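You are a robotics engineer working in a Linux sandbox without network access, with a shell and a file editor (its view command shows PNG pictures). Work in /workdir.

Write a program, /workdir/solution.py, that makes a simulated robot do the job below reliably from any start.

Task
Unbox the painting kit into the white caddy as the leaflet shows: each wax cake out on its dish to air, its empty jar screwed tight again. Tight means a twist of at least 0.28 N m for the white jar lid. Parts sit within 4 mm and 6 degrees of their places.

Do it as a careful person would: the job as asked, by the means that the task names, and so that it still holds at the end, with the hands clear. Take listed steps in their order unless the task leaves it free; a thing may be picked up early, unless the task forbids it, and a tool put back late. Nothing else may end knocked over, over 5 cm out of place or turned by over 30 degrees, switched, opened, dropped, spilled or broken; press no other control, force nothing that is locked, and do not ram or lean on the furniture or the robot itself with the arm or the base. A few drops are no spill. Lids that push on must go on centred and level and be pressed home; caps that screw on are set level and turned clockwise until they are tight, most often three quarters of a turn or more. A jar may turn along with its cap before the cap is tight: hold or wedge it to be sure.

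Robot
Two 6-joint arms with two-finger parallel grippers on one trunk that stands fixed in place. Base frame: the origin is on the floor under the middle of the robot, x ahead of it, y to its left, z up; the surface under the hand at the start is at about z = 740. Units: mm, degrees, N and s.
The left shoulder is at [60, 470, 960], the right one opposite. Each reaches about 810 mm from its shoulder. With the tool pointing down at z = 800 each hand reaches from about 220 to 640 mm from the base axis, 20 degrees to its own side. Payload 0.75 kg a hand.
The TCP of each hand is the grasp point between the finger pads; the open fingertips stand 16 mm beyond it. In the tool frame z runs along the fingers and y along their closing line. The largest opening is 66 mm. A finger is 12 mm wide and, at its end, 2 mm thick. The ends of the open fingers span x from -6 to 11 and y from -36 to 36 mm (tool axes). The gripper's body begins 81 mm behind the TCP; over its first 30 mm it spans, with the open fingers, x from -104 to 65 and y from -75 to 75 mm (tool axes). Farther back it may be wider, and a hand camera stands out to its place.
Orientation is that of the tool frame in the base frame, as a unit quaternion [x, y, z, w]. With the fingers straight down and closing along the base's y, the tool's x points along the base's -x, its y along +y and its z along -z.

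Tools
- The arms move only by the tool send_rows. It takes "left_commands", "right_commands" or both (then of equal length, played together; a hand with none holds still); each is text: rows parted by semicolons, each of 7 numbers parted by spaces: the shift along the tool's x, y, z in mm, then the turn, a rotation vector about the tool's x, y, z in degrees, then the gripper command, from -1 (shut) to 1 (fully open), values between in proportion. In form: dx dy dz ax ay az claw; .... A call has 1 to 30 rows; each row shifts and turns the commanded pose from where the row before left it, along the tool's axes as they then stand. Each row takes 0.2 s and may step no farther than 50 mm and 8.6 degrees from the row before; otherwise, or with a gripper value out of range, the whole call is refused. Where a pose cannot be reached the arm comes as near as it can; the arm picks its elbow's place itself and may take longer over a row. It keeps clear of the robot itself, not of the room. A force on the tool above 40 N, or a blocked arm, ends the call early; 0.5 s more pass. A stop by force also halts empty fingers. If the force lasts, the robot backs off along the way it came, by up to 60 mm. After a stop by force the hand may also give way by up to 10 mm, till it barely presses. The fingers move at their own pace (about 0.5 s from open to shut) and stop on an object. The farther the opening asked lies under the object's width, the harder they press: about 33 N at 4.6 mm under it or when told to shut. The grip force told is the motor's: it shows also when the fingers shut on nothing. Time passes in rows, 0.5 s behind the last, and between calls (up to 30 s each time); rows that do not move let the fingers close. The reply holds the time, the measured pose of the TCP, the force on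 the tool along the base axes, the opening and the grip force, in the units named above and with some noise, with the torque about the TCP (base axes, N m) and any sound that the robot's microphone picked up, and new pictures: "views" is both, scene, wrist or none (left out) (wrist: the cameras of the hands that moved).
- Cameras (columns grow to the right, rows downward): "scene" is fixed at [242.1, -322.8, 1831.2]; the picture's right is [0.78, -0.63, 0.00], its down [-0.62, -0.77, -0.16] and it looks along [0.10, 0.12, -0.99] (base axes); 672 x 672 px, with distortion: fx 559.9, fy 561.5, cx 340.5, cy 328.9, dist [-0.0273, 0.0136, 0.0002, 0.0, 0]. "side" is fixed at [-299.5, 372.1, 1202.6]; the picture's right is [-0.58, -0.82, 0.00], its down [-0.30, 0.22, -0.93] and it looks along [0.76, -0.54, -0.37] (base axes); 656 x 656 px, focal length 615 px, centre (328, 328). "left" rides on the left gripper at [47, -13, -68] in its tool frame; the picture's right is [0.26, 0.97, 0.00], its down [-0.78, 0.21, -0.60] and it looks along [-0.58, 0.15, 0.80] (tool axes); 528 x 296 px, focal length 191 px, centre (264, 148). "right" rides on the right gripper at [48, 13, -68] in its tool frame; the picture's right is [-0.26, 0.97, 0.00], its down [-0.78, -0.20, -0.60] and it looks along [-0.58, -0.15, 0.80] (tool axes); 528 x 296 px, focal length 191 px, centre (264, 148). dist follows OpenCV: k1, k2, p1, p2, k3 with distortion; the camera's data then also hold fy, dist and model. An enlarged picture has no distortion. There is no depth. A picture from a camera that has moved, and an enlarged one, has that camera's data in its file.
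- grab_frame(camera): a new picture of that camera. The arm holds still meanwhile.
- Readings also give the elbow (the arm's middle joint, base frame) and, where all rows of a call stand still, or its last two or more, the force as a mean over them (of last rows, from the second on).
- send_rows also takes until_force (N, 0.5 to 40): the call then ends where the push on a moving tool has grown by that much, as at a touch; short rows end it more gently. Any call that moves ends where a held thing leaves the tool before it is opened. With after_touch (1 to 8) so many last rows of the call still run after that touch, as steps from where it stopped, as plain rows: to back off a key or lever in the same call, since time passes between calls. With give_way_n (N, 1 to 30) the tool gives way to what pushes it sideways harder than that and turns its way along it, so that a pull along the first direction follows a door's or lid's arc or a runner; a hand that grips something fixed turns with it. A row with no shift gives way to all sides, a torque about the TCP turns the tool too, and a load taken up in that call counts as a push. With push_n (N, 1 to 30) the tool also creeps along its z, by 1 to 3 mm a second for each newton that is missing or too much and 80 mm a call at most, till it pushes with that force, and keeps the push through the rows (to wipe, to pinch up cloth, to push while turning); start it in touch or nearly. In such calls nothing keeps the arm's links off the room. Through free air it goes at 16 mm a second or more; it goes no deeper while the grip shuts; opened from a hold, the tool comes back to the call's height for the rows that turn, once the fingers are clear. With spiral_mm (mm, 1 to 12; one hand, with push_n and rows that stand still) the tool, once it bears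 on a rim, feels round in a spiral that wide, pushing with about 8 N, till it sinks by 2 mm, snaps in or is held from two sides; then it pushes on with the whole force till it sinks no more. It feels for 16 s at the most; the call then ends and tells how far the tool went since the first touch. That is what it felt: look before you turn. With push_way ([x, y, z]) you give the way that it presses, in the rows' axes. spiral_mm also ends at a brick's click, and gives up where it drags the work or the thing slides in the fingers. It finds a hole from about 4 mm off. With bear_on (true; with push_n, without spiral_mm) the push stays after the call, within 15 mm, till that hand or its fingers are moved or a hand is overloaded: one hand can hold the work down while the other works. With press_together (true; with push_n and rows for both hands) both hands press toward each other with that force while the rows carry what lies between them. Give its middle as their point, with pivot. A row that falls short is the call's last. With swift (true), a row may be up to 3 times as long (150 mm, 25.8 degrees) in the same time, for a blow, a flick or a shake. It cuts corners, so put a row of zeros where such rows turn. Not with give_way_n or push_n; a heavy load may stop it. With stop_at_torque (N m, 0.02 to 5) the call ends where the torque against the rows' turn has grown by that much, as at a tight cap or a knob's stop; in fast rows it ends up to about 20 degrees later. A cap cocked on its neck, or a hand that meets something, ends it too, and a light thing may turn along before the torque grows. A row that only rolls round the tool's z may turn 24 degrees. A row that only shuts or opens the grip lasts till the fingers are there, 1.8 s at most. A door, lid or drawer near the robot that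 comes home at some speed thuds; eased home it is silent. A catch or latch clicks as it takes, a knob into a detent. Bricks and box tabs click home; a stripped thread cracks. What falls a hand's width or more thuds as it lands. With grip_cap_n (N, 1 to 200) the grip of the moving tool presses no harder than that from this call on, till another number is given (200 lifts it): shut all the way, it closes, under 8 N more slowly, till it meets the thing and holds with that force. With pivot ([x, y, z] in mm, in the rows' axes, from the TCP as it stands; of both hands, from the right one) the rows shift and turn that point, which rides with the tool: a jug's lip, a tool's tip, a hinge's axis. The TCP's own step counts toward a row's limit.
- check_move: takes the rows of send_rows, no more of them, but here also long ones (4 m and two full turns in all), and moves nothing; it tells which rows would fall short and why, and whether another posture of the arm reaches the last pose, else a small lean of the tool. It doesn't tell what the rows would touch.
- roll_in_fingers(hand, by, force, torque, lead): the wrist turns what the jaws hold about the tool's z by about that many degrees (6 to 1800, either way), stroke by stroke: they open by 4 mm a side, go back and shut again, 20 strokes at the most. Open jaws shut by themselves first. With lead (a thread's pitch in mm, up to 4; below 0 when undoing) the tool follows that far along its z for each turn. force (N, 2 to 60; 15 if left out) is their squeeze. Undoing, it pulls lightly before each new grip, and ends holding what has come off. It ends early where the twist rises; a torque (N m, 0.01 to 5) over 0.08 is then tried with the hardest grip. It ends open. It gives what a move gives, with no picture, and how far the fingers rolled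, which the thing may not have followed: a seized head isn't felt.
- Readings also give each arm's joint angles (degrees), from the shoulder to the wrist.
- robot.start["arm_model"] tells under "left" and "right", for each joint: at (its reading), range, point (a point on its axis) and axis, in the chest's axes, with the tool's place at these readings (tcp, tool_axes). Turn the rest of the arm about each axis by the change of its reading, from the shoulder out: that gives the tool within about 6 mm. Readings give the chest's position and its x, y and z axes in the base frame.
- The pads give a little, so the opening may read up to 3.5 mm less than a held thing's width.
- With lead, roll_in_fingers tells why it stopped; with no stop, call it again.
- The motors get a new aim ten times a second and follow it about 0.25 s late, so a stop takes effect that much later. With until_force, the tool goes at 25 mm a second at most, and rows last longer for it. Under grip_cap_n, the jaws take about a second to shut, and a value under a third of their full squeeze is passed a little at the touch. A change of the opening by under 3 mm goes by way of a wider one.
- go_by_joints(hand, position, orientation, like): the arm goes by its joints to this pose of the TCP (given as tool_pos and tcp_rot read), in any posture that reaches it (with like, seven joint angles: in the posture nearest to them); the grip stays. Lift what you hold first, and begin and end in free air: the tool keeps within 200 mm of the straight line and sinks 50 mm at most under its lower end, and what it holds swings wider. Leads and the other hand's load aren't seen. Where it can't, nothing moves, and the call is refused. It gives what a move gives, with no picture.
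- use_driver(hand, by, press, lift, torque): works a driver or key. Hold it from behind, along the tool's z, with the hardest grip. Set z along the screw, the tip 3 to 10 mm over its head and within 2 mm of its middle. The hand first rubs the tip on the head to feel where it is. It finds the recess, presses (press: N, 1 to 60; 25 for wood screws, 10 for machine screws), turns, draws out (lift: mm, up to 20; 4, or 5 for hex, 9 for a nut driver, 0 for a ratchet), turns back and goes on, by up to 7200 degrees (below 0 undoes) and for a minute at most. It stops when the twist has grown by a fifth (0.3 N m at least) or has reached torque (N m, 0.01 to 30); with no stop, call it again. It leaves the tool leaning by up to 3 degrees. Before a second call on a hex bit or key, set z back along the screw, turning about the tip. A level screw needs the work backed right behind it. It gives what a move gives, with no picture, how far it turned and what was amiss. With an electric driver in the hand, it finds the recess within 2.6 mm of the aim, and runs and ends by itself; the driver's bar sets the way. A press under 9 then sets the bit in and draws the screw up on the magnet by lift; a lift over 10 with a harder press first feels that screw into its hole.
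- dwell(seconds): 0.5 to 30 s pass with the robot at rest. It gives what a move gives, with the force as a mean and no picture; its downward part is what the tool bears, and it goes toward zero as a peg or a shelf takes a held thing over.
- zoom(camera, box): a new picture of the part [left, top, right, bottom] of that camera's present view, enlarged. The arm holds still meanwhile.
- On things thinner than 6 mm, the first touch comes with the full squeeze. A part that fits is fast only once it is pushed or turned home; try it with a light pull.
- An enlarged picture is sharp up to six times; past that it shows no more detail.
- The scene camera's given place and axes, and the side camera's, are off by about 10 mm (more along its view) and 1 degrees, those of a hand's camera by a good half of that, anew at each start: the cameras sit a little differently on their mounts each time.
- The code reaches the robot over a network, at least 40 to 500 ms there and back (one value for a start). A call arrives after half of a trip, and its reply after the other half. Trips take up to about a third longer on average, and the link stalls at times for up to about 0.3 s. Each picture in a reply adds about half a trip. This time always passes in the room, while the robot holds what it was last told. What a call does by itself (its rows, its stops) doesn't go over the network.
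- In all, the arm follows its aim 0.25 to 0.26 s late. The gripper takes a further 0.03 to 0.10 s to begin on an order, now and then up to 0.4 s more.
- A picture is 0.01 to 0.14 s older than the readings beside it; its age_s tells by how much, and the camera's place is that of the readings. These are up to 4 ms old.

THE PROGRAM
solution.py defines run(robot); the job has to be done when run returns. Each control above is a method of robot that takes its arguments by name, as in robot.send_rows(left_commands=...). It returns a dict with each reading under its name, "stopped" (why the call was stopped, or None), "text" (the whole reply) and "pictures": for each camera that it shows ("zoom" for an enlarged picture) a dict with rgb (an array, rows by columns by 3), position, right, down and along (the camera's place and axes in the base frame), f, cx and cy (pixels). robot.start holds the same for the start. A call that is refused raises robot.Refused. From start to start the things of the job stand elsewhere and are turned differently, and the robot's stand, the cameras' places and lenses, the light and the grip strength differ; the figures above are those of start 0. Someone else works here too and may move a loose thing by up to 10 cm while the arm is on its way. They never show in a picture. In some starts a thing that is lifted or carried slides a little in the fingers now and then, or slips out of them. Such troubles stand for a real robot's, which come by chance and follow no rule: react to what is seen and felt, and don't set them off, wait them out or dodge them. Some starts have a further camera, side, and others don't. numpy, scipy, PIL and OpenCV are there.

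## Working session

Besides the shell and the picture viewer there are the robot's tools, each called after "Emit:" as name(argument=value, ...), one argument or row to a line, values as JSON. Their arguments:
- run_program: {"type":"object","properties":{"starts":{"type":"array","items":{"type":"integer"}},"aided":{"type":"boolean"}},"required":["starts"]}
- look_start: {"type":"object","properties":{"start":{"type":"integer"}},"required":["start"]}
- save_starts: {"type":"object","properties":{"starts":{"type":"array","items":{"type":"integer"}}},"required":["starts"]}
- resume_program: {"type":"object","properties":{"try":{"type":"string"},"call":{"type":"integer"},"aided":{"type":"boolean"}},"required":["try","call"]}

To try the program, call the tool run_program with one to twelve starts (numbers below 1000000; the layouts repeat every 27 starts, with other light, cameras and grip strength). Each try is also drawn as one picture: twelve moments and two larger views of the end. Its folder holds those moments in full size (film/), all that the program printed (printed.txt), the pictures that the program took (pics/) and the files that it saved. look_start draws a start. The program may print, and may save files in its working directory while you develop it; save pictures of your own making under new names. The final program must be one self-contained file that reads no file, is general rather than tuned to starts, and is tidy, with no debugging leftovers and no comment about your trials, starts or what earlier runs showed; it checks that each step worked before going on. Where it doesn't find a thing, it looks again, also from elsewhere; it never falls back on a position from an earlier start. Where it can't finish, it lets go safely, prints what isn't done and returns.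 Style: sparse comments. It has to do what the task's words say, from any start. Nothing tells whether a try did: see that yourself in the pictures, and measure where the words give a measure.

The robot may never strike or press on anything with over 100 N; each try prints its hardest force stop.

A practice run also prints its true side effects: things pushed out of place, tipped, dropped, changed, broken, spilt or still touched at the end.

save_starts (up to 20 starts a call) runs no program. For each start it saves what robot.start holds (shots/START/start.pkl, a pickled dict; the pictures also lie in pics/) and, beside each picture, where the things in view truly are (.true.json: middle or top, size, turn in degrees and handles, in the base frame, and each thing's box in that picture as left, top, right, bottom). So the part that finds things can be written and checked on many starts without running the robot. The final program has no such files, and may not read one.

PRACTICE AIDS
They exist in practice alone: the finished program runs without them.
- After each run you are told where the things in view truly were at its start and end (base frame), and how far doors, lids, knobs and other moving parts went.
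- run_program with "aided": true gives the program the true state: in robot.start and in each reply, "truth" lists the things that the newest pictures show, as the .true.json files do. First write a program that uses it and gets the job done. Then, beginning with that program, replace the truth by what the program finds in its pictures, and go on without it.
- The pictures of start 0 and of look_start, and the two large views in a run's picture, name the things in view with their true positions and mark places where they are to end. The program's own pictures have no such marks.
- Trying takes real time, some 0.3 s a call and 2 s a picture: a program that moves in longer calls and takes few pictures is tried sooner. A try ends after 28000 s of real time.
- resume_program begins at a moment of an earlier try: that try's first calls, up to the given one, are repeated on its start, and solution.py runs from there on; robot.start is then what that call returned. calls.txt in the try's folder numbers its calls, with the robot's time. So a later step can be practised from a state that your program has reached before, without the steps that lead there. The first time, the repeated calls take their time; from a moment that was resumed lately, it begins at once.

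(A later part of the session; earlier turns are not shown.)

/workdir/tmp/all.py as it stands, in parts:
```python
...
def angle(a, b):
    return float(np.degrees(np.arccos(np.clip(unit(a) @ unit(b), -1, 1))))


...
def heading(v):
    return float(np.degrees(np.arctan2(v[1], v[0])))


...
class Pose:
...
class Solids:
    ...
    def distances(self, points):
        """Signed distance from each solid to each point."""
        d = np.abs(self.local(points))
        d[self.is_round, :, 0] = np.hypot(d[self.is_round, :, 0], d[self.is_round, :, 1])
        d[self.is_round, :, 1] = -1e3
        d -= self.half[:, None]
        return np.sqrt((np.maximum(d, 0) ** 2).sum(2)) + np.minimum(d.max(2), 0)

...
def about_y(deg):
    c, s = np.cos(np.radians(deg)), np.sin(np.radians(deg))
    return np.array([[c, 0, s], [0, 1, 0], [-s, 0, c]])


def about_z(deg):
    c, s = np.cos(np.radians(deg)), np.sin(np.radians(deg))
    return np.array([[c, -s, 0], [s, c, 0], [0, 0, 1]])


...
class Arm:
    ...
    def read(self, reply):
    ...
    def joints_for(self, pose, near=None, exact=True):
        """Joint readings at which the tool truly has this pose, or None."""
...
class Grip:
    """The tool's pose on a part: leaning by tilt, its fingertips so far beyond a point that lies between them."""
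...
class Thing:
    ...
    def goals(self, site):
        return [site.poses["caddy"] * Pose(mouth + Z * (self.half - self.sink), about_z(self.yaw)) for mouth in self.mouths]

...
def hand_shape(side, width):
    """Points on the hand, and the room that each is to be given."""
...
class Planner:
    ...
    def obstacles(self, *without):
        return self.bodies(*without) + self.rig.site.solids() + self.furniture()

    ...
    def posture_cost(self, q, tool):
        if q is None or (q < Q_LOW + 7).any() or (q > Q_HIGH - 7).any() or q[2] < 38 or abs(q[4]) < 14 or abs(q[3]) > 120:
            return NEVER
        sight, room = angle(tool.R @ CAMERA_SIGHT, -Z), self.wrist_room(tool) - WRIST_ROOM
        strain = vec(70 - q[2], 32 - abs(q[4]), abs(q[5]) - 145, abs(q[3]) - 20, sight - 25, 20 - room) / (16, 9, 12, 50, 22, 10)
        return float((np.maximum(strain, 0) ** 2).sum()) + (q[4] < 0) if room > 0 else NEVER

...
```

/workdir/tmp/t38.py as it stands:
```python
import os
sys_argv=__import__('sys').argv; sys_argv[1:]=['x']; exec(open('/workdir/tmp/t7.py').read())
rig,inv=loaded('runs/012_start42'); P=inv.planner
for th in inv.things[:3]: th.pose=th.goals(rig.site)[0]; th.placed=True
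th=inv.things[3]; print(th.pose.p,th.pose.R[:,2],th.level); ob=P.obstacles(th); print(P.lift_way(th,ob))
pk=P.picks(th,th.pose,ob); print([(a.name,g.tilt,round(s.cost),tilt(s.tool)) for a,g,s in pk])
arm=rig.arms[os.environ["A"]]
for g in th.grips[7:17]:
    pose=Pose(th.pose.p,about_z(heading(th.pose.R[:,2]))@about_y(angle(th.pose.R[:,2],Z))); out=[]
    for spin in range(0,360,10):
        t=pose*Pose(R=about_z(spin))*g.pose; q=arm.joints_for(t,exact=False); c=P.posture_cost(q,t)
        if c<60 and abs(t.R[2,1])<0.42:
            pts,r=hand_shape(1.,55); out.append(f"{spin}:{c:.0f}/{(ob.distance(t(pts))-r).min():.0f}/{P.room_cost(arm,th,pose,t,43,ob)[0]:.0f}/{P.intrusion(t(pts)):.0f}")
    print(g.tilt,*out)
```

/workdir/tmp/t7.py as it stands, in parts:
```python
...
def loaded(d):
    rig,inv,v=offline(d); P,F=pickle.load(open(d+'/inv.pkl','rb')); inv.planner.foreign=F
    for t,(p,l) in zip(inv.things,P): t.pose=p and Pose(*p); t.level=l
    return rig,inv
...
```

```bash
cd /workdir && cat src/e_arm.py src/d_kin.py
```

```text
# ---------------------------------------------------------------- one arm: where it truly is, and how to move it

BASE, OFFSET, GIVE, STRETCH, PAD, MOUNT, LOCAL = (slice(a, b) for a, b in zip((0, 6, 12, 18, 20, 23, 29), (6, 12, 18, 20, 23, 29, 35)))
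LOCAL_SPREAD = vec(0.7, 0.7, 0.7, 0.2, 0.2, 0.3)
MODEL_SPREAD = np.r_[14, 14, 3, 0.3, 0.3, 1.2, 1, 1, 1, 3, 2, 2, 0.01, 0.15, 0.3, 0.6, 0.8, 0.01, 0.7, 0.7, 0.6, 0.6, 0.6,
                     7, 7, 7, 0.6, 0.6, 0.6, LOCAL_SPREAD]
OPEN = 66.0
LEARNING = vec(0.5, 0.5, 0.3, 0.4, 0.3, 0.4)
LEAST_MOVE = vec(0.03, 0.12, 0.1, 0.08, 0.06, 0.15)
REVERSAL = vec(1.5, 3.5, 2.5)
TOUCH = 3.5


class Arm:
    """The readings come from the motors; a Kalman filter fed by the hand's camera turns them into true poses."""

    def __init__(self, rig, name):
        self.rig, self.name, self.side = rig, name, SIDE[name]
        self.x, self.P = np.zeros(len(MODEL_SPREAD)), np.diag(MODEL_SPREAD ** 2)
        self.q, self.opening, self.cap = None, OPEN, None
        self.read(rig.robot.start)
        self.aim, self.way = self.q.copy(), np.zeros(6)
        self.lead = np.array([[-0.17, -1.8, -0.5, -0.15, -0.3, -0.15], [0.17, -0.4, -0.1, 0.15, 0.0, 0.15]])
        self.mount = self.told.inv() * View(rig.robot.start["pictures"][name]).told
        self.known, self.gain = False, 1.0
        self.load, self.hold, self.held_width, self.origin = None, None, 0.0, None

    def read(self, reply):
        key = self.name + "_"
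        if key + "tool_pos" not in reply:
            return
        self.told = Pose(reply[key + "tool_pos"], Rotation.from_quat(reply[key + "tcp_rot"]).as_matrix())
        self.width, self.force = reply[key + "gripper_width"], np.array(reply[key + "ft_force"])
        self.torque = np.array(reply[key + "ft_torque"])
        q = np.delete(np.array(reply[key + "joint angles"], float), 2)
        J = jacobian(self.side, q)
        q = q + np.linalg.solve(J.T @ J + 0.5 * np.eye(6), J.T @ self.told.minus(chain(self.side, q)[0]))
        if self.q is not None:
            keep = np.exp(-norm(J @ (q - self.q) * vec(1, 1, 1, 3, 3, 3)) / 150 - 0.002)
            self.x[LOCAL] *= keep
            self.P[LOCAL] *= keep
            self.P[:, LOCAL] *= keep
            self.P[LOCAL, LOCAL] += np.diag(LOCAL_SPREAD ** 2) * (1 - keep ** 2)
        self.q = q

    def true_pose(self, q, x=None):
        x = self.x if x is None else x
        tool = chain(self.side, q + x[OFFSET] + x[GIVE] * gravity_torques(self.side, q), x[STRETCH])[0] * Pose(x[PAD])
        pivot = Pose(shoulder(self.side))
        return (self.rig.from_base * pivot.nudged(x[BASE]) * pivot.inv() * tool).nudged(x[LOCAL])

    def camera_pose(self, x=None):
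        x = self.x if x is None else x
        return self.true_pose(self.q, x) * self.mount.nudged(x[MOUNT])

    @property
    def pose(self):
        return self.true_pose(self.q)

    def joints_for(self, pose, near=None, exact=True):
        """Joint readings at which the tool truly has this pose, or None."""
        pivot = Pose(shoulder(self.side))
        to_arm = (self.rig.from_base * pivot.nudged(self.x[BASE]) * pivot.inv()).inv()
        q = inverse(self.side, to_arm * pose * Pose(-self.x[PAD]), None if near is None else near + self.x[OFFSET])
        if q is None:
            return None
        q = q - self.x[OFFSET]
        for _ in range(2 * exact):
            J = jacobian(self.side, q + self.x[OFFSET])
            miss = pose.minus(self.true_pose(q))
            q = q + np.linalg.solve(J.T @ J + 0.002 * np.eye(6), J.T @ np.r_[to_arm.R @ miss[:3], to_arm.R @ miss[3:]])
        return q

    # -- seeing

    def picture(self, box=None):
        if box is None:
            pic = self.rig.call("grab_frame", camera=self.name)["pictures"][self.name]
        else:
            pic = self.rig.call("zoom", camera=self.name, box=[int(round(b)) for b in box])["pictures"]["zoom"]
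        return self.place_view(View(pic, self.gain))

    def place_view(self, view):
        view.pose, view.tool, view.shade, view.caddy = self.camera_pose(), self.pose, 1.0, self.rig.site.poses["caddy"]
        view.hidden = finger_mask(view, view.tool, self.width)
        return view

    def camera_slopes(self):
        now = self.camera_pose()
        return np.stack([self.camera_pose(self.x + 0.01 * d).minus(now) / 0.01 for d in np.eye(len(self.x))], 1)

    def absorb(self, H, change, cov):
        """Updates the filter, given the change and the remaining covariance of the quantity H x."""
        before = H @ self.P @ H.T
        gain = self.P @ H.T @ np.linalg.inv(before)
        self.x = self.x + gain @ change
        self.P = self.P - gain @ (before - cov) @ gain.T
        return gain

    def fix(self, view):
        """Corrects the hand's pose by the fixed things in a fresh view; tells whether that worked."""
        H = self.camera_slopes()
        spread = H @ self.P @ H.T
        site, fit = self.rig.site, None
        if self.known:
            doubt = np.sqrt(np.trace(spread[3:, 3:])) / 57 + np.sqrt(np.trace(spread[:3, :3])) / 120
            first = float(np.clip(1.5 * doubt * view.f, 3, 12))
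            fit = site.fit_camera(view, spread, (first, 0.6 * first + 0.8, 2.5, 2))
        if fit is None or fit.share < 0.55:
            wide = site.search_camera(view, spread + np.diag(vec(3, 3, 3, 1, 1, 1) ** 2), 3.0 if self.known else 10.0)
            if wide and wide.share > 0.6 and wide.count > 150:
                fit = site.fit_camera(view, spread, (2.5, 2), wide.x)
        good = fit is not None and fit.share >= 0.55 and fit.count >= (25 if self.known else 150)
        if good:
            seen = view.pose.nudged(fit.x)
            gain = self.absorb(H, fit.x, fit.cov)
            self.x = self.x + gain @ seen.minus(self.camera_pose())
            self.known = True
        self.place_view(view)
        return good

    def look(self, box=None):
        view = self.picture(box)
        view.fixed = self.fix(view)
        return view

    def learn_mount(self, views):
        """Finds the camera's place on the hand from the fingertips; views are (view, opening)."""
        mount = self.mount
        grid = np.arange(-19.5, 19.6, 1.5)
        shifts = np.stack(np.meshgrid(grid, grid, grid), -1).reshape(-1, 3)
        score = np.zeros(len(shifts))
        for view, width in views:
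            view.hidden[:] = 0
            e = finger_edges(width, np.zeros(3), 12)[::3]
            light = cv2.GaussianBlur(np.clip(view.img.mean(2), 45, 110), (0, 0), 2)
            n, uv = image_normals(view, e, mount)[2], view.project(e.p[None] - shifts[:, None], mount)
            score += (view.sample(uv + 5 * n, light) - view.sample(uv - 5 * n, light)).sum(1)
        x = np.r_[shifts[score.argmax()], 0, 0, 0]
        spread = self.P[MOUNT, MOUNT]
        for length, reaches in ((12, (12, 8, 6, 4)), (26, (6, 4, 3, 2, 2))):
            edges = [finger_edges(width, mount.p + x[:3], length) for _, width in views]
            fit = fit_edges(lambda x: [(v, e, mount.nudged(x), True) for (v, _), e in zip(views, edges)], x, spread, reaches,
                            self.x[MOUNT], noise=2.0)
            x = fit.x
        if fit.share > 0.55:
            self.absorb(np.eye(len(self.x))[MOUNT], x - self.x[MOUNT], fit.cov)
        return fit.share > 0.55

    # -- moving

    def rows(self, aims):
        """Rows that take the commanded pose through these joint angles."""
        rows, before = [], chain(self.side, self.aim)[0]
        for aim in aims:
            after = chain(self.side, aim)[0]
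            step = before.inv() * after
            rows.append(" ".join("%.4f" % v for v in (*step.p, *rotvec(step.R), self.opening / 33 - 1)))
            before, self.aim = after, aim
        return {self.name + "_commands": ";".join(rows)}

    def leads(self, q):
        """How far a command must run ahead of each joint to turn it backward or forward."""
        return self.lead * vec(1, max(gravity_torques(self.side, q)[1], 2.0) / 7.5, 1, 1, 1, 1)

    def aims_along(self, path):
        """Commands for a path of joint angles, and the way that each joint turns last."""
        aims, before, lead, way = [], self.q, self.aim - self.q, np.zeros(6)
        for q in path:
            moves = np.abs(q - before) > 0.9 * LEAST_MOVE
            way = np.where(moves, np.sign(q - before), way)
            low, high = self.leads(q)
            lead = np.where(way > 0, high, np.where(way < 0, low, np.clip(lead, 0.8 * low + 0.2 * high, 0.2 * low + 0.8 * high)))
            aim, last = np.clip(q + lead, Q_LOW + 0.5, Q_HIGH - 0.5), aims[-1] if aims else self.aim
            step = chain(self.side, aim)[0].minus(chain(self.side, last)[0])
            count = int(max(norm(step[:3]) / 46, norm(step[3:]) / 8.0)) + 1
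            aims += [last + (aim - last) * (k + 1) / count for k in range(count)]
            before = np.where(moves, q, before)
        return aims, way

    def learn_leads(self, goal, way):
        for j in np.flatnonzero(way):
            self.lead[int(way[j] > 0), j] += LEARNING[j] * np.clip(goal[j] - self.q[j], -0.8, 0.8)
        self.lead = np.clip(self.lead, -3.5, 1.5)
        middle = self.lead.mean(0)
        self.lead = np.array([np.minimum(self.lead[0], middle), np.maximum(self.lead[1], middle)])

    def jump(self, q):
        """Goes to joint angles in one call, if the robot finds a way; unlike rows, this sets the wrist's branch."""
        aim, self.way = np.clip(q + self.leads(q).mean(0), Q_LOW + 0.5, Q_HIGH - 0.5), np.zeros(6)
        pose = chain(self.side, aim)[0]
        try:
            reply = self.rig.call("go_by_joints", hand=self.name, position=pose.p.tolist(), like=np.insert(aim, 2, 0).tolist(),
                                  orientation=Rotation.from_matrix(pose.R).as_quat().tolist())
        except self.rig.robot.Refused:
            return False
        self.aim = self.q.copy() if reply["stopped"] else aim
        return not reply["stopped"]

    def anchor(self):
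        """Sets the commanded pose to where the arm stands, after the robot has changed it by itself."""
        if not self.jump(self.q):
            self.aim = self.q.copy()

    def follow(self, path, free=True, **options):
        return self.rig.follow({self: path}, free, **options)

    def line(self, target, step=12.0, turn=4.0, start=None):
        """Joint angles along a straight line to a true pose."""
        q = self.q if start is None else start
        start = self.true_pose(q)
        gap = target.minus(start)
        path = []
        for share in eased(max(norm(gap[:3]) / step, norm(gap[3:]) / turn)):
            q = self.joints_for(start.toward(target, share), q)
            if q is None or (q < Q_LOW).any() or (q > Q_HIGH).any():
                raise Trouble("the %s arm cannot reach that far" % self.name)
            path.append(q)
        return path

    def move(self, target, step=12.0, **options):
        return self.follow(self.line(target, step), **options)

    def slopes(self, point):
        now = self.pose * Pose(point)
        return np.stack([(self.true_pose(self.q + 0.01 * d) * Pose(point)).minus(now) / 0.01 for d in np.eye(6)], 1)

    def creep(self, point, step, spread):
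        """One short row that nudges a point of the tool; the big joints are reversed only where that is worth their play."""
        weights = 1 / np.repeat(spread, (2, 1, 3))
        A, b = np.vstack([self.slopes(point) * weights[:, None], 0.3 * np.eye(6)]), np.r_[step * weights, np.zeros(6)]
        options = []
        for way in itertools.product((1, -1, 0), repeat=3):
            way = np.array(way)
            if (way != 0)[self.way[:3] != 0].all():
                fit = lsq_linear(A, b, (np.r_[np.where(way < 0, -9, -1e-6), -9, -9, -9], np.r_[np.where(way > 0, 9, 1e-6), 9, 9, 9]), "bvls")
                options.append((2 * fit.cost + REVERSAL @ (np.abs(way - self.way[:3]) / 2), len(options), fit.x, way))
        dq, way = min(options)[2:]
        way = np.r_[way, np.where(np.abs(dq[3:]) > 0.2, np.sign(dq[3:]), self.way[3:])]
        low, high = self.leads(self.q)
        taut = self.q + (low + high) / 2 + 0.375 * way * (high - low)
        aim, self.way = np.where((way != self.way) & (way * (taut - self.aim) > 0), taut, self.aim) + dq, way
        return self.rig.send(self.rows([aim]), [self])

    def miss(self, target, point):
        return (target * Pose(point)).minus(self.pose * Pose(point))

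    def settle(self, target, within=(0.6, 2.5, 1.0), point=(0, 0, 0), tries=6):
        """Trims the pose till a point of the tool is within tolerances sideways, in height and in angle."""
        for attempt in range(tries + 1):
            miss = self.miss(target, point)
            error = max(norm(miss[:2]) / within[0], abs(miss[2]) / within[1], norm(miss[3:]) / within[2])
            if error < 1 or attempt == tries:
                return error
            if norm(miss[:3]) > 6:
                self.move(target, 5)
            else:
                self.creep(point, 0.9 * miss, 0.6 * np.array(within))

    def ease_in(self, target, point, depth, play):
        """Lowers a point of the tool to a target that lies so deep in a hollow; tells whether it got there.

        It goes in short steps and steers all the while, so that a part that bears lightly on the rim slides in.
        """
        before, waits, stalls = NEVER, 0, 0
        for _ in range(45):
            miss, push = self.miss(target, point), self.force[2]
            left, inside = -miss[2], -miss[2] < depth - 2.5
            held = push > TOUCH and before - left < 0.4
            stalls = stalls + held if before - left < 1 else 0
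            if left < 0.9 or (held and left < min(3.0, depth / 2.5)):
                return True
            if stalls > (6 if inside else 3) or (held and push > (11 if inside else 7)):
                return False
            drop = 1.0 if held else min(left, 7.0 if inside else max(2.0, left - depth - 3))
            if depth - 0.5 < left < depth + 3.5 and norm(miss[:2]) > play and waits < 4:
                drop, waits = 0.2, waits + 1
            before = left
            if not self.creep(point, np.r_[np.clip(0.8 * miss[:2], -2.5, 2.5), -drop, 0.4 * miss[3:]], (0.4, 0.6 + drop / 8, 0.6)):
                return False
        return False

    def feel_in(self, way):
        """Lets the robot feel round for a hollow that lies this way."""
        tool_way = (self.pose.R.T @ way).round(4).tolist()
        self.rig.call("send_rows", **self.rows([self.aim]), push_n=3, spiral_mm=4, push_way=tool_way)
        self.anchor()

    def grip(self, opening, force=None):
        options = {} if force in (None, self.cap) else {"grip_cap_n": force}
        self.opening, self.cap = float(np.clip(opening, 0, OPEN)), force or self.cap
        return self.rig.call("send_rows", **self.rows([self.aim]), **options)


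def eased(steps):
    """Shares of a way of so many steps that starts and ends gently."""
    count = int(np.ceil(steps))
    if count < 2:
        return [1.0]
    t = (np.arange(count + 2) + 1.0) / (count + 2)
    return 0.35 * t + 0.65 * (3 - 2 * t) * t * t


class Rig:
    """The robot, its two arms, and the way from the base frame to the work frame."""

    def __init__(self, robot):
        self.robot, self.from_base, self.site, self.arms = robot, Pose(), Site(), {}
        self.arms = {name: Arm(self, name) for name in SIDE}

    def call(self, control, **arguments):
        reply = getattr(self.robot, control)(**arguments)
        for arm in self.arms.values():
            arm.read(reply)
        return reply

    def send(self, rows, arms, **options):
        reply = self.call("send_rows", **rows, **options)
        if reply["stopped"] or "out of reach" in reply["text"]:
            for arm in arms:
                arm.anchor()
            return False
        return True

    def follow(self, paths, free=True, **options):
        """Moves arms through their paths of joint angles; tells whether they went all the way."""
        plans = {arm: arm.aims_along(path) for arm, path in paths.items()}
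        count = max(len(aims) for aims, _ in plans.values())
        count += count > 6 and free
        for k in range(0, count, 30):
            rows = {}
            for arm, (aims, _) in plans.items():
                rows.update(arm.rows((aims + aims[-1:] * count)[k:min(k + 30, count)]))
            if not self.send(rows, paths, **options):
                return False
        for arm, (_, way) in plans.items():
            arm.way = np.where(way, way, arm.way)
            if free:
                arm.learn_leads(paths[arm][-1], way)
        return True


# ---------------------------------------------------------------- kinematics and the hand's shape

UPPER, ELBOW_BEND, FORE, HAND = 305.94, 11.25, 300.0, 200.0
Q_LOW, Q_HIGH = vec(-175, -104, 2, -175, -105, -175), vec(175, 70, 178, 175, 126, 175)
TIP, PAD_X = 16.0, 3.3
MASSES = (0.8, 0.7, 0.7)


def about_y(deg):
    c, s = np.cos(np.radians(deg)), np.sin(np.radians(deg))
    return np.array([[c, 0, s], [0, 1, 0], [-s, 0, c]])


def about_z(deg):
    c, s = np.cos(np.radians(deg)), np.sin(np.radians(deg))
    return np.array([[c, -s, 0], [s, c, 0], [0, 0, 1]])


def shoulder(side):
    return vec(60, 470 * side, 960)


def chain(side, q, stretch=(0.0, 0.0)):
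    """Tool pose, elbow, wrist and the joints' axes at the six joint angles q."""
    waist = about_z(-side * q[0])
    elbow = shoulder(side) + waist @ about_y(q[1] + ELBOW_BEND)[:, 2] * (UPPER + stretch[0])
    fore = waist @ about_y(q[1] + q[2])
    wrist = elbow + fore[:, 2] * (FORE + stretch[1])
    rolled = fore @ about_z(-side * q[3])
    R = rolled @ about_y(q[4]) @ about_z(-side * q[5])
    axes = np.array([-side * Z, waist[:, 1], waist[:, 1], -side * fore[:, 2], rolled[:, 1], -side * R[:, 2]])
    return Pose(wrist + R[:, 2] * HAND, R), elbow, wrist, axes


def jacobian(side, q):
    """Tool shift (mm) and turn (degrees) for each degree of each joint."""
    tool, elbow, wrist, axes = chain(side, q)
    levers = tool.p - np.array([shoulder(side)] * 2 + [elbow] + [wrist] * 3)
    return np.vstack([np.radians(np.cross(axes, levers)).T, axes.T])


def gravity_torques(side, q):
    tool, elbow, wrist, axes = chain(side, q)
    base = shoulder(side)
    weights = [(1, base + 0.7 * (elbow - base)), (2, elbow + 0.6 * (wrist - elbow)), (5, tool((-8, 0, -110)))]
    pivots = [base, base, elbow, wrist, wrist, wrist]
    return vec(*[sum(axes[j] @ np.cross(at - pivots[j], -Z) * m * 0.0098 for m, (last, at) in zip(MASSES, weights) if last >= j)
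                 for j in range(6)])


def inverse(side, pose, near=None):
    """Joint angles for a tool pose, elbow up, or None; near picks the wrist's branch."""
    d = pose.p - pose.R[:, 2] * HAND - shoulder(side)
    length = norm(d)
    if not 130 < length < UPPER + FORE - 0.3:
        return None
    q0 = -side * heading(d)
    lift = np.degrees(np.arccos((UPPER ** 2 + length ** 2 - FORE ** 2) / (2 * UPPER * length)))
    bend = np.degrees(np.arccos((length ** 2 - UPPER ** 2 - FORE ** 2) / (2 * UPPER * FORE)))
    q1, q2 = np.degrees(np.arccos(d[2] / length)) - lift - ELBOW_BEND, bend + ELBOW_BEND
    W = (about_z(-side * q0) @ about_y(q1 + q2)).T @ pose.R
    q4 = np.degrees(np.arccos(np.clip(W[2, 2], -1, 1)))
    q3, q5 = -side * np.degrees(np.arctan2(W[1, 2], W[0, 2])), -side * np.degrees(np.arctan2(W[2, 1], -W[2, 0]))
    q = vec(q0, q1, q2, q3, q4, q5)
    flipped = vec(q0, q1, q2, wrap(q3 + 180), -q4, wrap(q5 + 180))
    if near is None:
        return flipped if abs(q3) > 105 else q
    q = flipped if near[4] < 0 else q
    q[[3, 5]] = near[[3, 5]] + wrap(q[[3, 5]] - near[[3, 5]])
    return q


def finger_point(s, width, x, y, back):
    """A point of finger s, y out from its inner face and back from its tip, in the tool frame."""
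    return vec(x, s * (width / 2 + y + 0.097 * back), TIP - back)


def finger_edges(width, eye, length=26.0):
    parts = []
    for s in (1, -1):
        near, far, outer = (finger_point(s, width, x, y, 0) for x, y in ((8.3, 0), (-1.65, 0), (8.3, 1.55)))
        parts += [segment(outer, finger_point(s, width, 8.3 + 0.195 * length, 1.55 + 0.354 * length, length),
                          X + s * Y, BLACK, WHITE, 24), segment(near, outer, X + Z, BLACK, WHITE, 2)]
        if s * eye[1] < width / 2 - 3:
            parts += [segment(near, far, -s * Y, BLACK, WHITE, 8),
                      segment(far, finger_point(s, width, -1.65 - 0.355 * length, 0, length), -s * Y, BLACK, WHITE, 24)]
    return join(parts)


def finger_section(s, width, back):
    thick = np.interp(back, (0, 38, 55, 75), (1.6, 15.5, 30, 34))
    near, far = 8.3 + 0.2 * back + np.interp(back, (38, 55), (0, 3)), -1.7 - 0.355 * min(back, 50)
    inner = -0.097 * back * (back > 45)
    return np.array([finger_point(s, width, x, y, back) for x in (near, far) for y in (inner, thick)])


def finger_mask(view, tool, width, grow=3):
    mask = np.zeros(view.img.shape[:2], np.uint8)
    for s in (1, -1):
        for a, b in ((0, 38), (38, 55), (55, 68)):
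            uv = view.project(tool(np.vstack([finger_section(s, width, a), finger_section(s, width, b)])))
            cv2.fillConvexPoly(mask, cv2.convexHull(np.clip(uv, -3000, 3000).round().astype(np.int32)), 1)
    return cv2.dilate(mask, np.ones((2 * grow + 1,) * 2, np.uint8)).astype(np.float32)
```

```bash
cd /workdir && cat src/l_jars.py; sed -n 1,80p src/c_model.py
```

```text
# ---------------------------------------------------------------- the jars' lids

TIGHT = 0.39
PITCH = 3.0
ON_GLASS = Pose((-PAD_X, 0, -TIP - 3.5))
AXIS_POINT = ON_GLASS.inv().p


class Defeat(Exception):
    """The job cannot be finished."""


class Screwing:
    """One hand holds a jar by its lid, while the other takes the glass from below and turns it."""

    def __init__(self, hands, move):
        self.hands, self.move, self.stock, self.rig = hands, move, hands.stock, hands.rig
        self.jar, self.holder = move.thing, move.arm
        self.turner = next(arm for arm in self.rig.arms.values() if arm is not self.holder)

    def run(self):
        self.hands.make_known(self.turner)
        self.hands.pick(self.move)
        self.holder.grip(0, 200)
        self.holder.held_width = self.holder.width
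        try:
            cake = self.cake_inside(self.meet())
            if cake:
                self.empty(cake)
            self.tighten()
        finally:
            self.withdraw()
        self.jar.tight = True
        if cake:
            self.hands.set_down(self.holder)
        else:
            self.hands.place(self.move)

    def fits(self, arm, q):
        if q is None or (q < Q_LOW + 8).any() or (q > Q_HIGH - 8).any() or abs(q[4]) < 18:
            return False
        return self.stock.planner.wrist_room(self.rig.from_base * chain(arm.side, q)[0]) > WRIST_ROOM

    def postures(self):
        """Poses and joint angles at which the hands face each other, their fingers in line and the jar's mouth raised."""
        options = []
        for x, y, z, turn, spin in itertools.product((-137, -60), (0, 70), (1070, 1110), (-25, 0, 25), range(0, 360, 15)):
            middle = self.rig.site.poses["caddy"]((x, self.rig.from_base.p[1] + y * self.holder.side, z))
            pose = Pose(middle, about_z(90 * self.holder.side + turn) @ about_y(62) @ about_z(spin))
            lid = pose * self.holder.hold.inv()
            for flip in (0, 180):
                glass = aligned(self.jar, pose, ON_GLASS, lid * Pose(R=about_z(flip)))
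                stops = (self.holder, lid), (self.turner, glass), (self.turner, glass * Pose(-Z * 80))
                qs = [arm.joints_for(tool, exact=False) for arm, tool in stops]
                if all(self.fits(arm, q) for (arm, _), q in zip(stops, qs)):
                    options.append((wrist_strain(qs[0]) + wrist_strain(qs[1]), len(options), lid, glass, qs[:2]))
        if not options:
            raise Trouble("the hands cannot meet at the jar")
        return min(options)[2:]

    def glass(self, back=0.0, like=None):
        """The turning hand's pose on the glass, or so far behind it."""
        return aligned(self.jar, self.holder.pose * self.holder.hold, Pose(-Z * back) * ON_GLASS, like or self.turner.pose)

    def meet(self):
        """Brings the hands together, and gives a view of the jar from below."""
        hands, holder, turner = self.hands, self.holder, self.turner
        lid, glass, (q_lid, q_glass) = self.postures()
        hands.travel(holder, holder.joints_for(lid, q_lid))
        hands.check_hold(holder, 0.4)
        turner.opening = 56
        hands.travel(turner, turner.joints_for(self.glass(80, glass), q_glass))
        hands.move(turner, self.glass(30, glass))
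        return turner.picture()

    def cake_inside(self, view):
        """The missing cake that shows through the glass, if any."""
        uv = view.project((self.holder.pose * self.holder.hold)(np.mgrid[-9:10:3, -9:10:3, -8:-7].reshape(3, -1).T))
        shares = {view.sample(uv, view.tint(t)).mean(): t for t in self.stock.things if isinstance(t, Cake) and t.pose is None}
        return shares[max(shares)] if shares and max(shares) > 0.35 else None

    def take_glass(self, force):
        turner = self.turner
        if turner.opening > 0:
            if norm(self.glass().p - turner.pose.p) > 12:
                turner.settle(self.glass(22), (1.5, 2.0, 2.0), AXIS_POINT, 3)
                self.hands.move(turner, self.glass(), 5)
            turner.settle(self.glass(), (1.1, 1.2, 1.5), AXIS_POINT, 4)
        turner.grip(0, force)
        if not 34.5 < turner.width < 40.5 or not self.hands.still_holds(self.holder):
            raise Trouble("the second hand missed the jar")

    def twist(self):
        """The torque between the hands, as the mean of what both arms read."""
        return (self.holder.torque - self.turner.torque) @ self.turner.told.R[:, 2] / 2

    def roll(self, by, step, pitch=0.0, start=None, **options):
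        """Turns the hand about the jar's axis; tells whether it went all the way."""
        turner, path, q = self.turner, [], self.turner.q
        start = (start or turner.pose) * ON_GLASS.inv()
        for turn in np.linspace(0, by, int(abs(by) / step) + 2)[1:]:
            q = turner.joints_for(start * Pose(Z * pitch * turn / 360, about_z(turn)) * ON_GLASS, q)
            path.append(q)
        return turner.follow(path, False, **options)

    def room(self, way):
        """How many degrees the turning hand can still roll this way."""
        return 162 + way * self.turner.side * self.turner.q[5]

    def regrip(self, way, force):
        """Lets go of the glass, rolls back as far as the wrist goes, and takes hold again."""
        self.turner.grip(50)
        self.roll(-way * self.room(-way), 7.5, start=self.glass(3))
        self.take_glass(force)

    def strain(self):
        """Twists in small steps; tells whether the twist reached its mark before the glass had turned much."""
        turner, first, readings = self.turner, self.turner.q[5], [0.0]
        while abs(turner.q[5] - first) < 14 and len(readings) < 30:
            step = 0.0 if readings[-1] > TIGHT else float(np.clip(8 * (TIGHT - readings[-1]), 0.7, 2.0))
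            self.rig.send(turner.rows([turner.aim - np.eye(6)[5] * turner.side * step]), [turner])
            readings.append(self.twist())
            if min(readings[-2:]) > TIGHT - 0.04 and np.mean(readings[-2:]) > TIGHT:
                return turner.width > 34.5
        return False

    def tighten(self):
        for _ in range(9):
            if self.room(1) < 30:
                self.regrip(1, 200)
            else:
                self.take_glass(200)
            if self.strain():
                return
            if self.twist() < 0.2:
                self.turner.grip(0, 12)
                self.roll(self.room(1), 4, PITCH, stop_at_torque=0.15)
            self.turner.grip(48)
        raise Trouble("the lid does not get tight")

    def gap(self):
        """How far the glass has been drawn from the lid."""
        return -((self.holder.pose * self.holder.hold).inv() * self.turner.pose)(AXIS_POINT)[2]

    def comes_off(self):
        """Pulls lightly at the glass; if the thread holds, the hand goes back."""
        turner, before, pose = self.turner, self.gap(), self.turner.pose
        turner.move(pose * Pose(-Z * 12), 3, free=False)
        if self.gap() > before + 6:
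            return True
        turner.move(pose, 3, free=False)
        return False

    def unscrew(self):
        """Takes the glass off the lid; gives both arms' joint angles as they were when it came off."""
        turner = self.turner
        self.roll(self.room(1), 7.5)
        self.take_glass(200)
        for _ in range(5):
            self.roll(-20, 2.0)
            self.roll(-self.room(-1), 7, PITCH)
            if turner.width < 34.5:
                raise Trouble("the jar does not open")
            joints = self.holder.q, turner.q
            if self.comes_off():
                return joints
            self.regrip(-1, 200)
        raise Trouble("the jar does not open")

    def pouring(self, spot, turn, spin, obstacles):
        """The cost and the joint angles of tipping the glass over a spot, as low as the hand allows."""
        turner, path, heights = self.turner, [self.turner.q], []
        shape = np.vstack([hand_shape(turner.side, 38)[0][::4], ON_GLASS.inv()(cylinder(20, -15, 13).skin(10))])
        way = about_z(heading(spot - self.rig.from_base(shoulder(turner.side))) + turn)
        for pitch in np.linspace(80, 145, 12):
            R = way @ about_y(pitch) @ about_z(spin)
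            tool = Pose(spot - R @ (AXIS_POINT + Z * 12), R)
            points = tool(shape)
            height = spot[2] + 9 - points[:, 2].min()
            while obstacles.distance(points + Z * height).min() < 8:
                height += 5
            q = turner.joints_for(tool.shifted(Z * height), path[-1] * (1, 1, 1, 1, 1, bool(heights)), False)
            if not self.fits(turner, q):
                return NEVER, None
            path.append(q)
            heights.append(height)
        if min(turner.true_pose(q).R[2, 2] for q in np.linspace(*path[:2], 9)) < 0.12:
            return NEVER, None
        return np.mean(heights[4:]) / 6 + np.mean([wrist_strain(q) for q in path]), path[1:]

    def way_to_pour(self):
        planner, cake = self.stock.planner, self.stock.things[0]
        obstacles = planner.obstacles(self.jar)
        spots = planner.free_spots(cake, obstacles, 0, True, 22)
        ways = [self.pouring(s.p - Z * cake.half, turn, spin, obstacles.near(s.p, 300))
                for s in spots for turn in (-50, -25, 25, 50) for spin in (0, 90, -90)]
        cost, path = min(ways, key=lambda w: w[0], default=(NEVER, None))
        if cost == NEVER:
            raise Trouble("there is no room to empty the jar")
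        return path

    def pour(self, path):
        self.hands.travel(self.turner, path[0])
        self.turner.follow([q for a, b in zip(path, path[1:]) for q in np.linspace(a, b, 3)[1:]] + path[-1:] * 5, False)

    def empty(self, cake):
        """Opens the jar, tips the cake out at a free spot, and sets the glass back on its lid."""
        hands, holder, turner = self.hands, self.holder, self.turner
        path = self.way_to_pour()
        q_lid, q_glass = self.unscrew()
        axis, self.jar.pose = turner.pose.R[:, 2], None
        with hands.regardless():
            hands.move(turner, turner.pose.shifted(-35 * axis), 6)
            hands.move(holder, holder.pose.shifted(60 * axis))
            hands.travel(holder, parked(holder))
            for _ in range(2):
                if cake.pose is None:
                    self.pour(path)
                    hands.rise(turner, 70)
                    hands.travel(turner, parked(turner))
                    self.stock.survey()
        for _ in range(6):
            with hands.regardless():
                return self.close(q_lid, q_glass)
        self.abandon()

    def engage(self, seat):
        """Guides the glass into its lid; seat is the turning hand's pose there, in the other hand's frame."""
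        turner, point, before, stalls = self.turner, AXIS_POINT + Z * 12, NEVER, 0
        for _ in range(22):
            miss, axis = turner.miss(self.holder.pose * seat, point), turner.pose.R[:, 2]
            left = miss[:3] @ axis
            if left < 0.7:
                return
            off = miss[:3] - left * axis
            advance = min(left + 0.5, 2.0) if norm(off) < 1.0 or not 6 < left < 9 else 0.2
            stalls, before = stalls + (advance > 1) if before - left < 0.4 else 0, left
            if stalls > 2:
                break
            turner.creep(point, np.r_[0.8 * off + advance * axis, 0.4 * miss[3:]], (0.45, 0.45, 0.6))
        turner.feel_in(axis)

    def close(self, q_lid, q_glass):
        """Sets the glass on its lid, and turns it till the thread holds."""
        hands, holder, turner = self.hands, self.holder, self.turner
        if norm(holder.q - q_lid) > 10:
            hands.travel(holder, q_lid)
        seat = holder.true_pose(q_lid).inv() * turner.true_pose(q_glass)
        if norm(turner.q[:5] - q_glass[:5]) > 15:
            hands.travel(turner, turner.joints_for(holder.pose * seat * Pose(-Z * 70), q_glass))
        hands.move(turner, holder.pose * seat * Pose(-Z * 15), 6)
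        self.engage(seat)
        self.roll(self.room(1), 5, PITCH, turner.pose * Pose(Z * 3.5), stop_at_torque=0.25)
        if self.comes_off():
            self.roll(-self.room(-1), 7.5, start=turner.pose * Pose(-Z * 5))
            raise Trouble("the lid's thread did not catch")

    def abandon(self):
        """Lays the glass down, and leaves the other hand to do the same with the lid."""
        hands, holder, turner = self.hands, self.holder, self.turner
        holder.hold = holder.hold * Pose(Z * 19)
        hands.move(turner, turner.pose * Pose(-Z * 35), 6)
        hands.travel(holder, parked(holder))
        self.pour(self.way_to_pour())
        turner.grip(56)
        raise Defeat("the jar cannot be closed again")

    def withdraw(self):
        turner = self.turner
        if norm(turner.q - parked(turner)) > 10:
            turner.grip(56)
            self.hands.move(turner, turner.pose * Pose(-Z * 75))
            self.hands.travel(turner, parked(turner))


def wrist_strain(q):
    return norm(q[3:] / (60, 70, 110)) ** 2


# ---------------------------------------------------------------- the caddy, the board and the cartons
# The work frame starts under the caddy's middle, with x toward its tall rail and the base frame's heights.

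TABLE, BOARD, FLOOR, RIM, DECK, RAIL, RACK = 740.0, 749.0, 753.0, 769.0, 765.0, 801.0, 771.0
COLOUR_SIDE = {"pink": 1.0, "blue": -1.0}
DISH = {c: vec(-61, 36 * s, DECK) for c, s in COLOUR_SIDE.items()}
TUBE_HOLE = {c: vec(65, 105 * s, RAIL) for c, s in COLOUR_SIDE.items()}
PEN_HOLE = {c: vec(65, 52 * s, RAIL) for c, s in COLOUR_SIDE.items()}
WELLS = [vec(-61, 105 * s, DECK) for s in (1, -1)]
BEDS = [vec(-1, 62 * s, DECK) for s in (1, -1)]
SLOT = vec(65, 0, RAIL)
CARTON_HALF, BOARD_HALF = (138.0, 108.0), (160.0, 400.0)
RINGS = [(c, place[c], r) for c in COLOUR_SIDE for place, r in ((DISH, 17.0), (TUBE_HOLE, 13.4), (PEN_HOLE, 6.9))]


def sides(half):
    return (X, Y, half[0], half[1]), (-X, Y, half[0], half[1]), (Y, X, half[1], half[0]), (-Y, X, half[1], half[0])


def caddy_edges():
    parts = [rectangle(SLOT, 3.25, 5.75, BLACK, WHITE, 1.5), rectangle(vec(67.5, 0, RAIL), 22.5, 135, WHITE, None, 6)]
    for colour, centre, r in RINGS:
        count = int(2 * r) + 16
        parts += [circle(centre + 0.3 * Z, r + 4.3, RING[colour], WHITE, count),
                  circle(centre + 0.3 * Z, r + 0.9, WHITE, RING[colour], count, FINE)]
    for s, well, bed in zip((1, -1), WELLS, BEDS):
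        parts += [circle(well, 19.85, SHADE, WHITE, 36), rectangle(bed, 25.2, 45.2, SHADE, WHITE, 5),
                  segment((-90, 135 * s, DECK), (45, 135 * s, DECK), s * Y, WHITE, None, 22)]
    return join(parts + [segment((-90, -135, DECK), (-90, 135, DECK), -X, WHITE, None, 44)])


def carton_edges(eye):
    parts = []
    for out, along, reach, half in sides(CARTON_HALF):
        for face, inset, foot, colour in ((out, 0.0, (0.0, 750.6), WOOD), (-out, 3.1, (4.8, FLOOR), CREAM)):
            p = out * (reach - inset - 1.4 * (face @ out)) + Z * (RIM - 1.3)
            k = unit(np.cross(along, eye - p))
            p = p + 1.4 * k * np.sign(k @ face)
            low = out * (reach - foot[0]) + Z * foot[1]
            if (eye - low) @ face > 0:
                p = low
            parts.append(segment(p - along * (half - 14), p + along * (half - 14), face, PURPLE, colour, 22))
    return join(parts)


def board_edges(eye):
    parts = []
    for out, along, reach, half in sides(BOARD_HALF):
        p = out * reach + Z * (BOARD - 0.9)
        e = segment(p - along * half, p + along * half, out, WOOD, GREEN, int(half / 8))
        parts.append(e if (eye - p) @ out < 0 else e[:0])
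    return join(parts)


CADDY_EDGES = caddy_edges()
CARTON_SOLIDS = open_box(*CARTON_HALF, 3, BOARD, FLOOR, RIM)
RACK_SOLIDS = sum((box((x, x + 7), (-77, 77), (FLOOR, RACK)) for x in (-67, 8)), Solids())
RACK_SOLIDS += sum((box((x, x + 7), (y - 2.5, y + 2.5), (RACK, 778)) for x in (-67, 8) for y in (-66, -44, 44, 66)), Solids())
RACK_TOP = box((-67, 15), (-77, 77), (FLOOR, RACK))
FIXTURES = {
    "caddy": (Pose(), lambda eye: CADDY_EDGES, box((-90, 90), (-135, 135), (BOARD, DECK)) + box((45, 90), (-135, 135), (BOARD, RAIL))),
    "board": (Pose((-25, 0, 0)), board_edges, box((-160, 160), (-400, 400), (TABLE, BOARD)) + box((-235, 900), (-900, 900), (600, TABLE))),
    "left carton": (Pose((-25, 282, 0)), carton_edges, CARTON_SOLIDS),
    "right carton": (Pose((-25, -282, 0)), carton_edges, CARTON_SOLIDS + RACK_SOLIDS)}


class Site:
    """Where the fixtures stand in the work frame."""

    def __init__(self):
        self.poses = {name: entry[0] for name, entry in FIXTURES.items()}
        self.clutter = Solids()

    def solids(self):
        return sum((FIXTURES[name][2].moved(pose) for name, pose in self.poses.items()), Solids())

    def edges(self, view, names=FIXTURES, margin=-40):
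        """The fixtures' edges that the view should show."""
```

```bash
cd /workdir && A=left python3 tmp/t38.py; A=right python3 tmp/t38.py; cat tmp/t35.py; grep -n "TRANSFER" runs/026_start42/out.txt | head -5; grep -n "TRANSFER" runs/027_start4[1]/out.txt | head -3
```

```text
[145.76  56.08 761.18] [ 0.38 -0.    0.93] False
(array([0., 0., 1.]), 0)
[]
40
40
46
46
52 320:6/-12/1000000/0 330:6/-8/1000000/0
52 130:2/-1/1000000/0 150:4/-0/1000000/0
58 310:7/-20/1000000/0 320:7/-22/1000000/0 330:6/-18/1000000/0 340:6/-16/1000000/0
58 130:1/-3/1000000/0 140:5/-3/1000000/0 150:3/-5/1000000/0 160:1/-4/1000000/0
70 120:2/-13/1000000/0 130:5/-13/1000000/0 160:3/-11/1000000/0 170:1/-10/1000000/0
70 300:12/-18/1000000/0 310:13/-27/1000000/0 340:10/-24/1000000/0 350:9/-21/1000000/0
[145.76  56.08 761.18] [ 0.38 -0.    0.93] False
(array([0., 0., 1.]), 0)
[]
40
40
46
46
52 40:6/-13/1000000/0
52 210:4/-0/1000000/0
58 20:6/-19/1000000/0 30:7/-21/1000000/0 40:7/-23/1000000/0 50:7/-15/1000000/4
58 200:1/-4/1000000/0 210:3/-5/1000000/0 220:5/-8/1000000/0 230:1/-20/1000000/0
70 200:2/-14/1000000/0 230:5/-28/1000000/0 240:2/-29/1000000/1
70 20:10/-28/1000000/0 50:14/-29/1000000/0 60:12/-12/1000000/6
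# plans for all 27 layouts from the true poses
__name__='x'; exec(open('/workdir/tmp/t2.py').read()); import time
class Fake:
    def __init__(s): s.start=pickle.load(open('shots/0/start.pkl','rb'))
def tilt(T): return f"{angle(T.R[:,2],-Z)*np.sign(T.R[2,0]):.0f}"
def setup(s):
    rig=Rig(Fake()); rig.from_base=Pose(-caddy_of(s)); inv=Inventory(rig); inv.planner.foreign=np.full((200,300),-99.)
    T=true_things(truth(s),caddy_of(s))
    for th in inv.things:
        t=next((t for t in T if t.name==th.name),None)
        if t: T.remove(t); th.pose=t.pose; th.level=t.t['tilt'] in (0,90)
    return rig,inv
if sys.argv[0].endswith('t35.py'):
  for s in map(int,sys.argv[2:]):
    rig,inv=setup(s); P=inv.planner; t0=time.time(); out=[]
    for th in inv.things[:int(sys.argv[1])]:
        for k in range(5):
            if th.pose is None or th.placed: break
            m=P.next_transfer(th)
            if m is None:
                out.append(th.name+' NONE')
                if isinstance(th,Cake):
                    t1=time.time(); n=P.nudge(th); out.append(n and f'NUDGE {n[0].name} {tilt(n[1])} from {n[1]((PAD_X,0,TIP))-th.pose.p} by {n[2]} {time.time()-t1:.0f}s' or 'no nudge')
                break
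            out.append(f"{m.thing.name[0]}{m.thing.noun.split()[-1]}:{m.arm.name[0].upper()}{tilt(m.pick.tool)}/{tilt(m.drop.tool)}{'' if m.final else '>'} {m.pick.cost:.0f}+{m.drop.cost:.0f} o{m.pick.opening-m.grip.width:.0f}")
            m.thing.pose=m.goal; m.thing.placed=m.final; m.thing.level=True
    print(s,f'{time.time()-t0:.0f}s',' | '.join(out),flush=True)
13:TRANSFER 11 t 6.2 real 79 pink wax cake left 12 12 [-104.14  333.01  758.  ] -> [-61.  36. 766.] final 0+0 q [ 29.  19. 129.  23.  32.  79.] [  62.   49.   67.   -8.   54. -145.]
35:TRANSFER 40 t 86.6 real 173 blue wax cake left 24 24 [-104.8   234.03  757.99] -> [-61. -36. 766.] final 0+1 q [41. 38. 95. 17. 65. 25.] [  65.   53.   62.  -13.   42. -148.]
53:TRANSFER 61 t 125.4 real 229 jar left 12 12 [-112.47  297.93  768.5 ] -> [-61.  105.  772.5] final 0+0 q [ 36.  22. 119.  15.  45.  39.] [  59.   39.   85.  -11.   48. -115.]
84:TRANSFER 115 t 216.8 real 380 jar left 40 52 [145.82  56.07 761.17] -> [ -61.  -105.   772.5] final 9+2 q [ 36.  61.  54.  39.  33. 148.] [ 72.  59.  62. -64.  26. -98.]
111:TRANSFER 158 t 304.4 real 527 lilac tray left 0 0 [-19.99 281.93 761.02] -> [ -1.  62. 768.] final 0+1 q [ 34.  33. 100.   2.  45. -58.] [ 54.  55.  54.   2.  69. 142.]
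13:TRANSFER 13 t 6.4 real 118 pink wax cake left 24 24 [-104.94  329.93  757.99] -> [-61.  36. 766.] final 0+0 q [ 53.  34. 104. -17.  62. -29.] [  65.   50.   69.  -15.   40. -146.]
35:TRANSFER 42 t 78.0 real 201 blue wax cake right 24 24 [-104.92  234.    757.99] -> [-61. -36. 766.] final 1+0 q [  70.   59.   52.  -14.   48. -147.] [40. 45. 79. 16. 75. 35.]
57:TRANSFER 75 t 135.9 real 282 jar left 12 12 [-39.01 363.66 768.51] -> [-61.  105.  772.5] final 0+0 q [ 36.  30. 102.  -6.  57. -15.] [  62.   46.   71.  -12.   54. -121.]
```

```bash
cd /workdir && cat > tmp/t39.py <<'E'
import os
sys_argv=__import__('sys').argv; sys_argv[1:]=['x']; exec(open('/workdir/tmp/t7.py').read())
rig,inv=loaded('runs/012_start42'); P=inv.planner
for th in inv.things[:3]: th.pose=th.goals(rig.site)[0]; th.placed=True
th=inv.things[3]; ob=P.obstacles(th)
pose=Pose(th.pose.p,about_z(heading(th.pose.R[:,2]))@about_y(angle(th.pose.R[:,2],Z)))
for an,arm in rig.arms.items():
  for tl in (43,46,49,52,55,-43,-46,-49,-52,-55):
   for (z,b) in ((9.5,7),(11,6)):
    g=Grip(Z*z,tl,b,43); out=[]
    for spin in range(0,360,5):
        t=pose*Pose(R=about_z(spin))*g.pose; q=arm.joints_for(t,exact=False); c=P.posture_cost(q,t)
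        if c<60 and abs(t.R[2,1])<0.42:
            pts,r=hand_shape(arm.side,51); D=ob.distances(t(pts)); d=D.min(0); k=(d-r).argmin()
            if (d-r)[k]>-3: out.append(f"{spin}:c{c:.0f} d{d[k]:.1f} r{r[k]:.1f} at{pts[k].round()} ob{D[:,k].argmin()}")
    if out: print(an,tl,z,*out,sep=' | ')
for k in range(len(ob.half)): print(k,ob.centre[k].round(),ob.half[k].round())
E
python3 tmp/t39.py | head -60
```

```text
left | 52 | 9.5 | 130:c2 d3.4 r3.0 at[-17.  48. -26.] ob27 | 135:c3 d3.7 r3.0 at[-17.  48. -26.] ob27 | 150:c4 d3.1 r3.8 at[-19.  56. -34.] ob27 | 155:c3 d2.2 r3.8 at[-19.  56. -34.] ob27
left | 52 | 11 | 130:c2 d3.8 r3.0 at[-17.  48. -26.] ob27 | 135:c3 d4.0 r3.0 at[-17.  48. -26.] ob27 | 150:c4 d5.3 r3.8 at[-19.  56. -34.] ob27 | 155:c3 d4.4 r3.8 at[-19.  56. -34.] ob27
left | 55 | 9.5 | 125:c2 d2.3 r3.8 at[-19.  56. -34.] ob27 | 130:c1 d2.5 r3.8 at[-19.  56. -34.] ob27 | 135:c2 d2.4 r3.8 at[-19.  56. -34.] ob27 | 150:c3 d0.9 r3.8 at[-19.  56. -34.] ob27 | 160:c2 d1.7 r3.8 at[-19.  56. -34.] ob27
left | 55 | 11 | 125:c2 d3.0 r3.0 at[-17.  48. -26.] ob27 | 130:c1 d2.8 r3.0 at[-17.  48. -26.] ob27 | 135:c2 d3.0 r3.0 at[-17.  48. -26.] ob27 | 150:c3 d3.1 r3.8 at[-19.  56. -34.] ob27 | 155:c2 d2.2 r3.8 at[-19.  56. -34.] ob27 | 160:c2 d2.1 r3.8 at[-19.  56. -34.] ob27
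right | 52 | 9.5 | 210:c4 d3.1 r3.8 at[-19. -56. -34.] ob27
right | 52 | 11 | 205:c3 d4.5 r3.8 at[-19. -56. -34.] ob27 | 210:c4 d5.3 r3.8 at[-19. -56. -34.] ob27 | 225:c4 d5.6 r7.0 at[-111.   21. -125.] ob27
right | 55 | 9.5 | 210:c3 d0.9 r3.8 at[-19. -56. -34.] ob27
right | 55 | 11 | 200:c2 d2.3 r3.8 at[-19. -56. -34.] ob27 | 205:c2 d2.2 r3.8 at[-19. -56. -34.] ob27 | 210:c3 d3.1 r3.8 at[-19. -56. -34.] ob27
0 [-61.  36. 766.] [14. 14.  5.]
1 [-61. -36. 766.] [14. 14.  5.]
2 [-61. 105. 782.] [22. 22.  6.]
3 [-61. 105. 766.] [19. 19. 10.]
4 [-20. 282. 755.] [44. 24.  2.]
5 [-20. 325. 761.] [ 1. 24.  8.]
6 [-43. 282. 761.] [44.  1.  8.]
7 [-20. 239. 761.] [ 1. 24.  8.]
8 [  3. 282. 761.] [44.  1.  8.]
9 [ 71. 293. 755.] [44. 24.  2.]
10 [ 81. 335. 761.] [ 1. 24.  8.]
11 [ 49. 298. 761.] [44.  1.  8.]
12 [ 61. 251. 761.] [ 1. 24.  8.]
13 [ 93. 288. 761.] [44.  1.  8.]
14 [ 150. -278.  767.] [12. 12. 27.]
15 [ 171. -193.  753.] [12. 12. 27.]
16 [ -16. -228.  777.] [ 6.  6. 19.]
17 [ -69. -228.  777.] [ 6.  6. 34.]
18 [   7. -228.  777.] [3. 3. 4.]
19 [  14. -228.  777.] [1. 1. 4.]
20 [ -16. -338.  777.] [ 6.  6. 19.]
21 [ -69. -338.  777.] [ 6.  6. 34.]
22 [   6. -338.  777.] [3. 3. 4.]
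23 [  13. -338.  777.] [1. 1. 4.]
24 [ -54. -282.  774.] [ 2.  5. 49.]
25 [   6. -282.  773.] [ 2.  3. 11.]
26 [  0.   0. 757.] [ 90. 135.   8.]
27 [ 68.   0. 775.] [ 22. 135.  26.]
28 [-25.   0. 744.] [160. 400.   4.]
29 [308.   0. 670.] [568. 900.  70.]
30 [-25. 282. 751.] [138. 108.   2.]
31 [112. 282. 759.] [  2. 108.  10.]
32 [-25. 388. 759.] [138.   2.  10.]
33 [-162.  282.  759.] [  2. 108.  10.]
34 [-25. 176. 759.] [138.   2.  10.]
35 [ -25. -282.  751.] [138. 108.   2.]
36 [ 112. -282.  759.] [  2. 108.  10.]
37 [ -25. -176.  759.] [138.   2.  10.]
38 [-162. -282.  759.] [  2. 108.  10.]
39 [ -25. -388.  759.] [138.   2.  10.]
40 [ -88. -282.  762.] [ 4. 77.  9.]
41 [ -14. -282.  762.] [ 4. 77.  9.]
42 [ -88. -348.  774.] [4. 2. 4.]
43 [ -88. -326.  774.] [4. 2. 4.]
44 [ -88. -238.  774.] [4. 2. 4.]
45 [ -88. -216.  774.] [4. 2. 4.]
46 [ -14. -348.  774.] [4. 2. 4.]
47 [ -14. -326.  774.] [4. 2. 4.]
48 [ -14. -238.  774.] [4. 2. 4.]
49 [ -14. -216.  774.] [4. 2. 4.]
50 [   0. -750. 1000.] [ 900.  150. 1000.]
51 [-488.   55.  418.] [232. 600. 418.]
```

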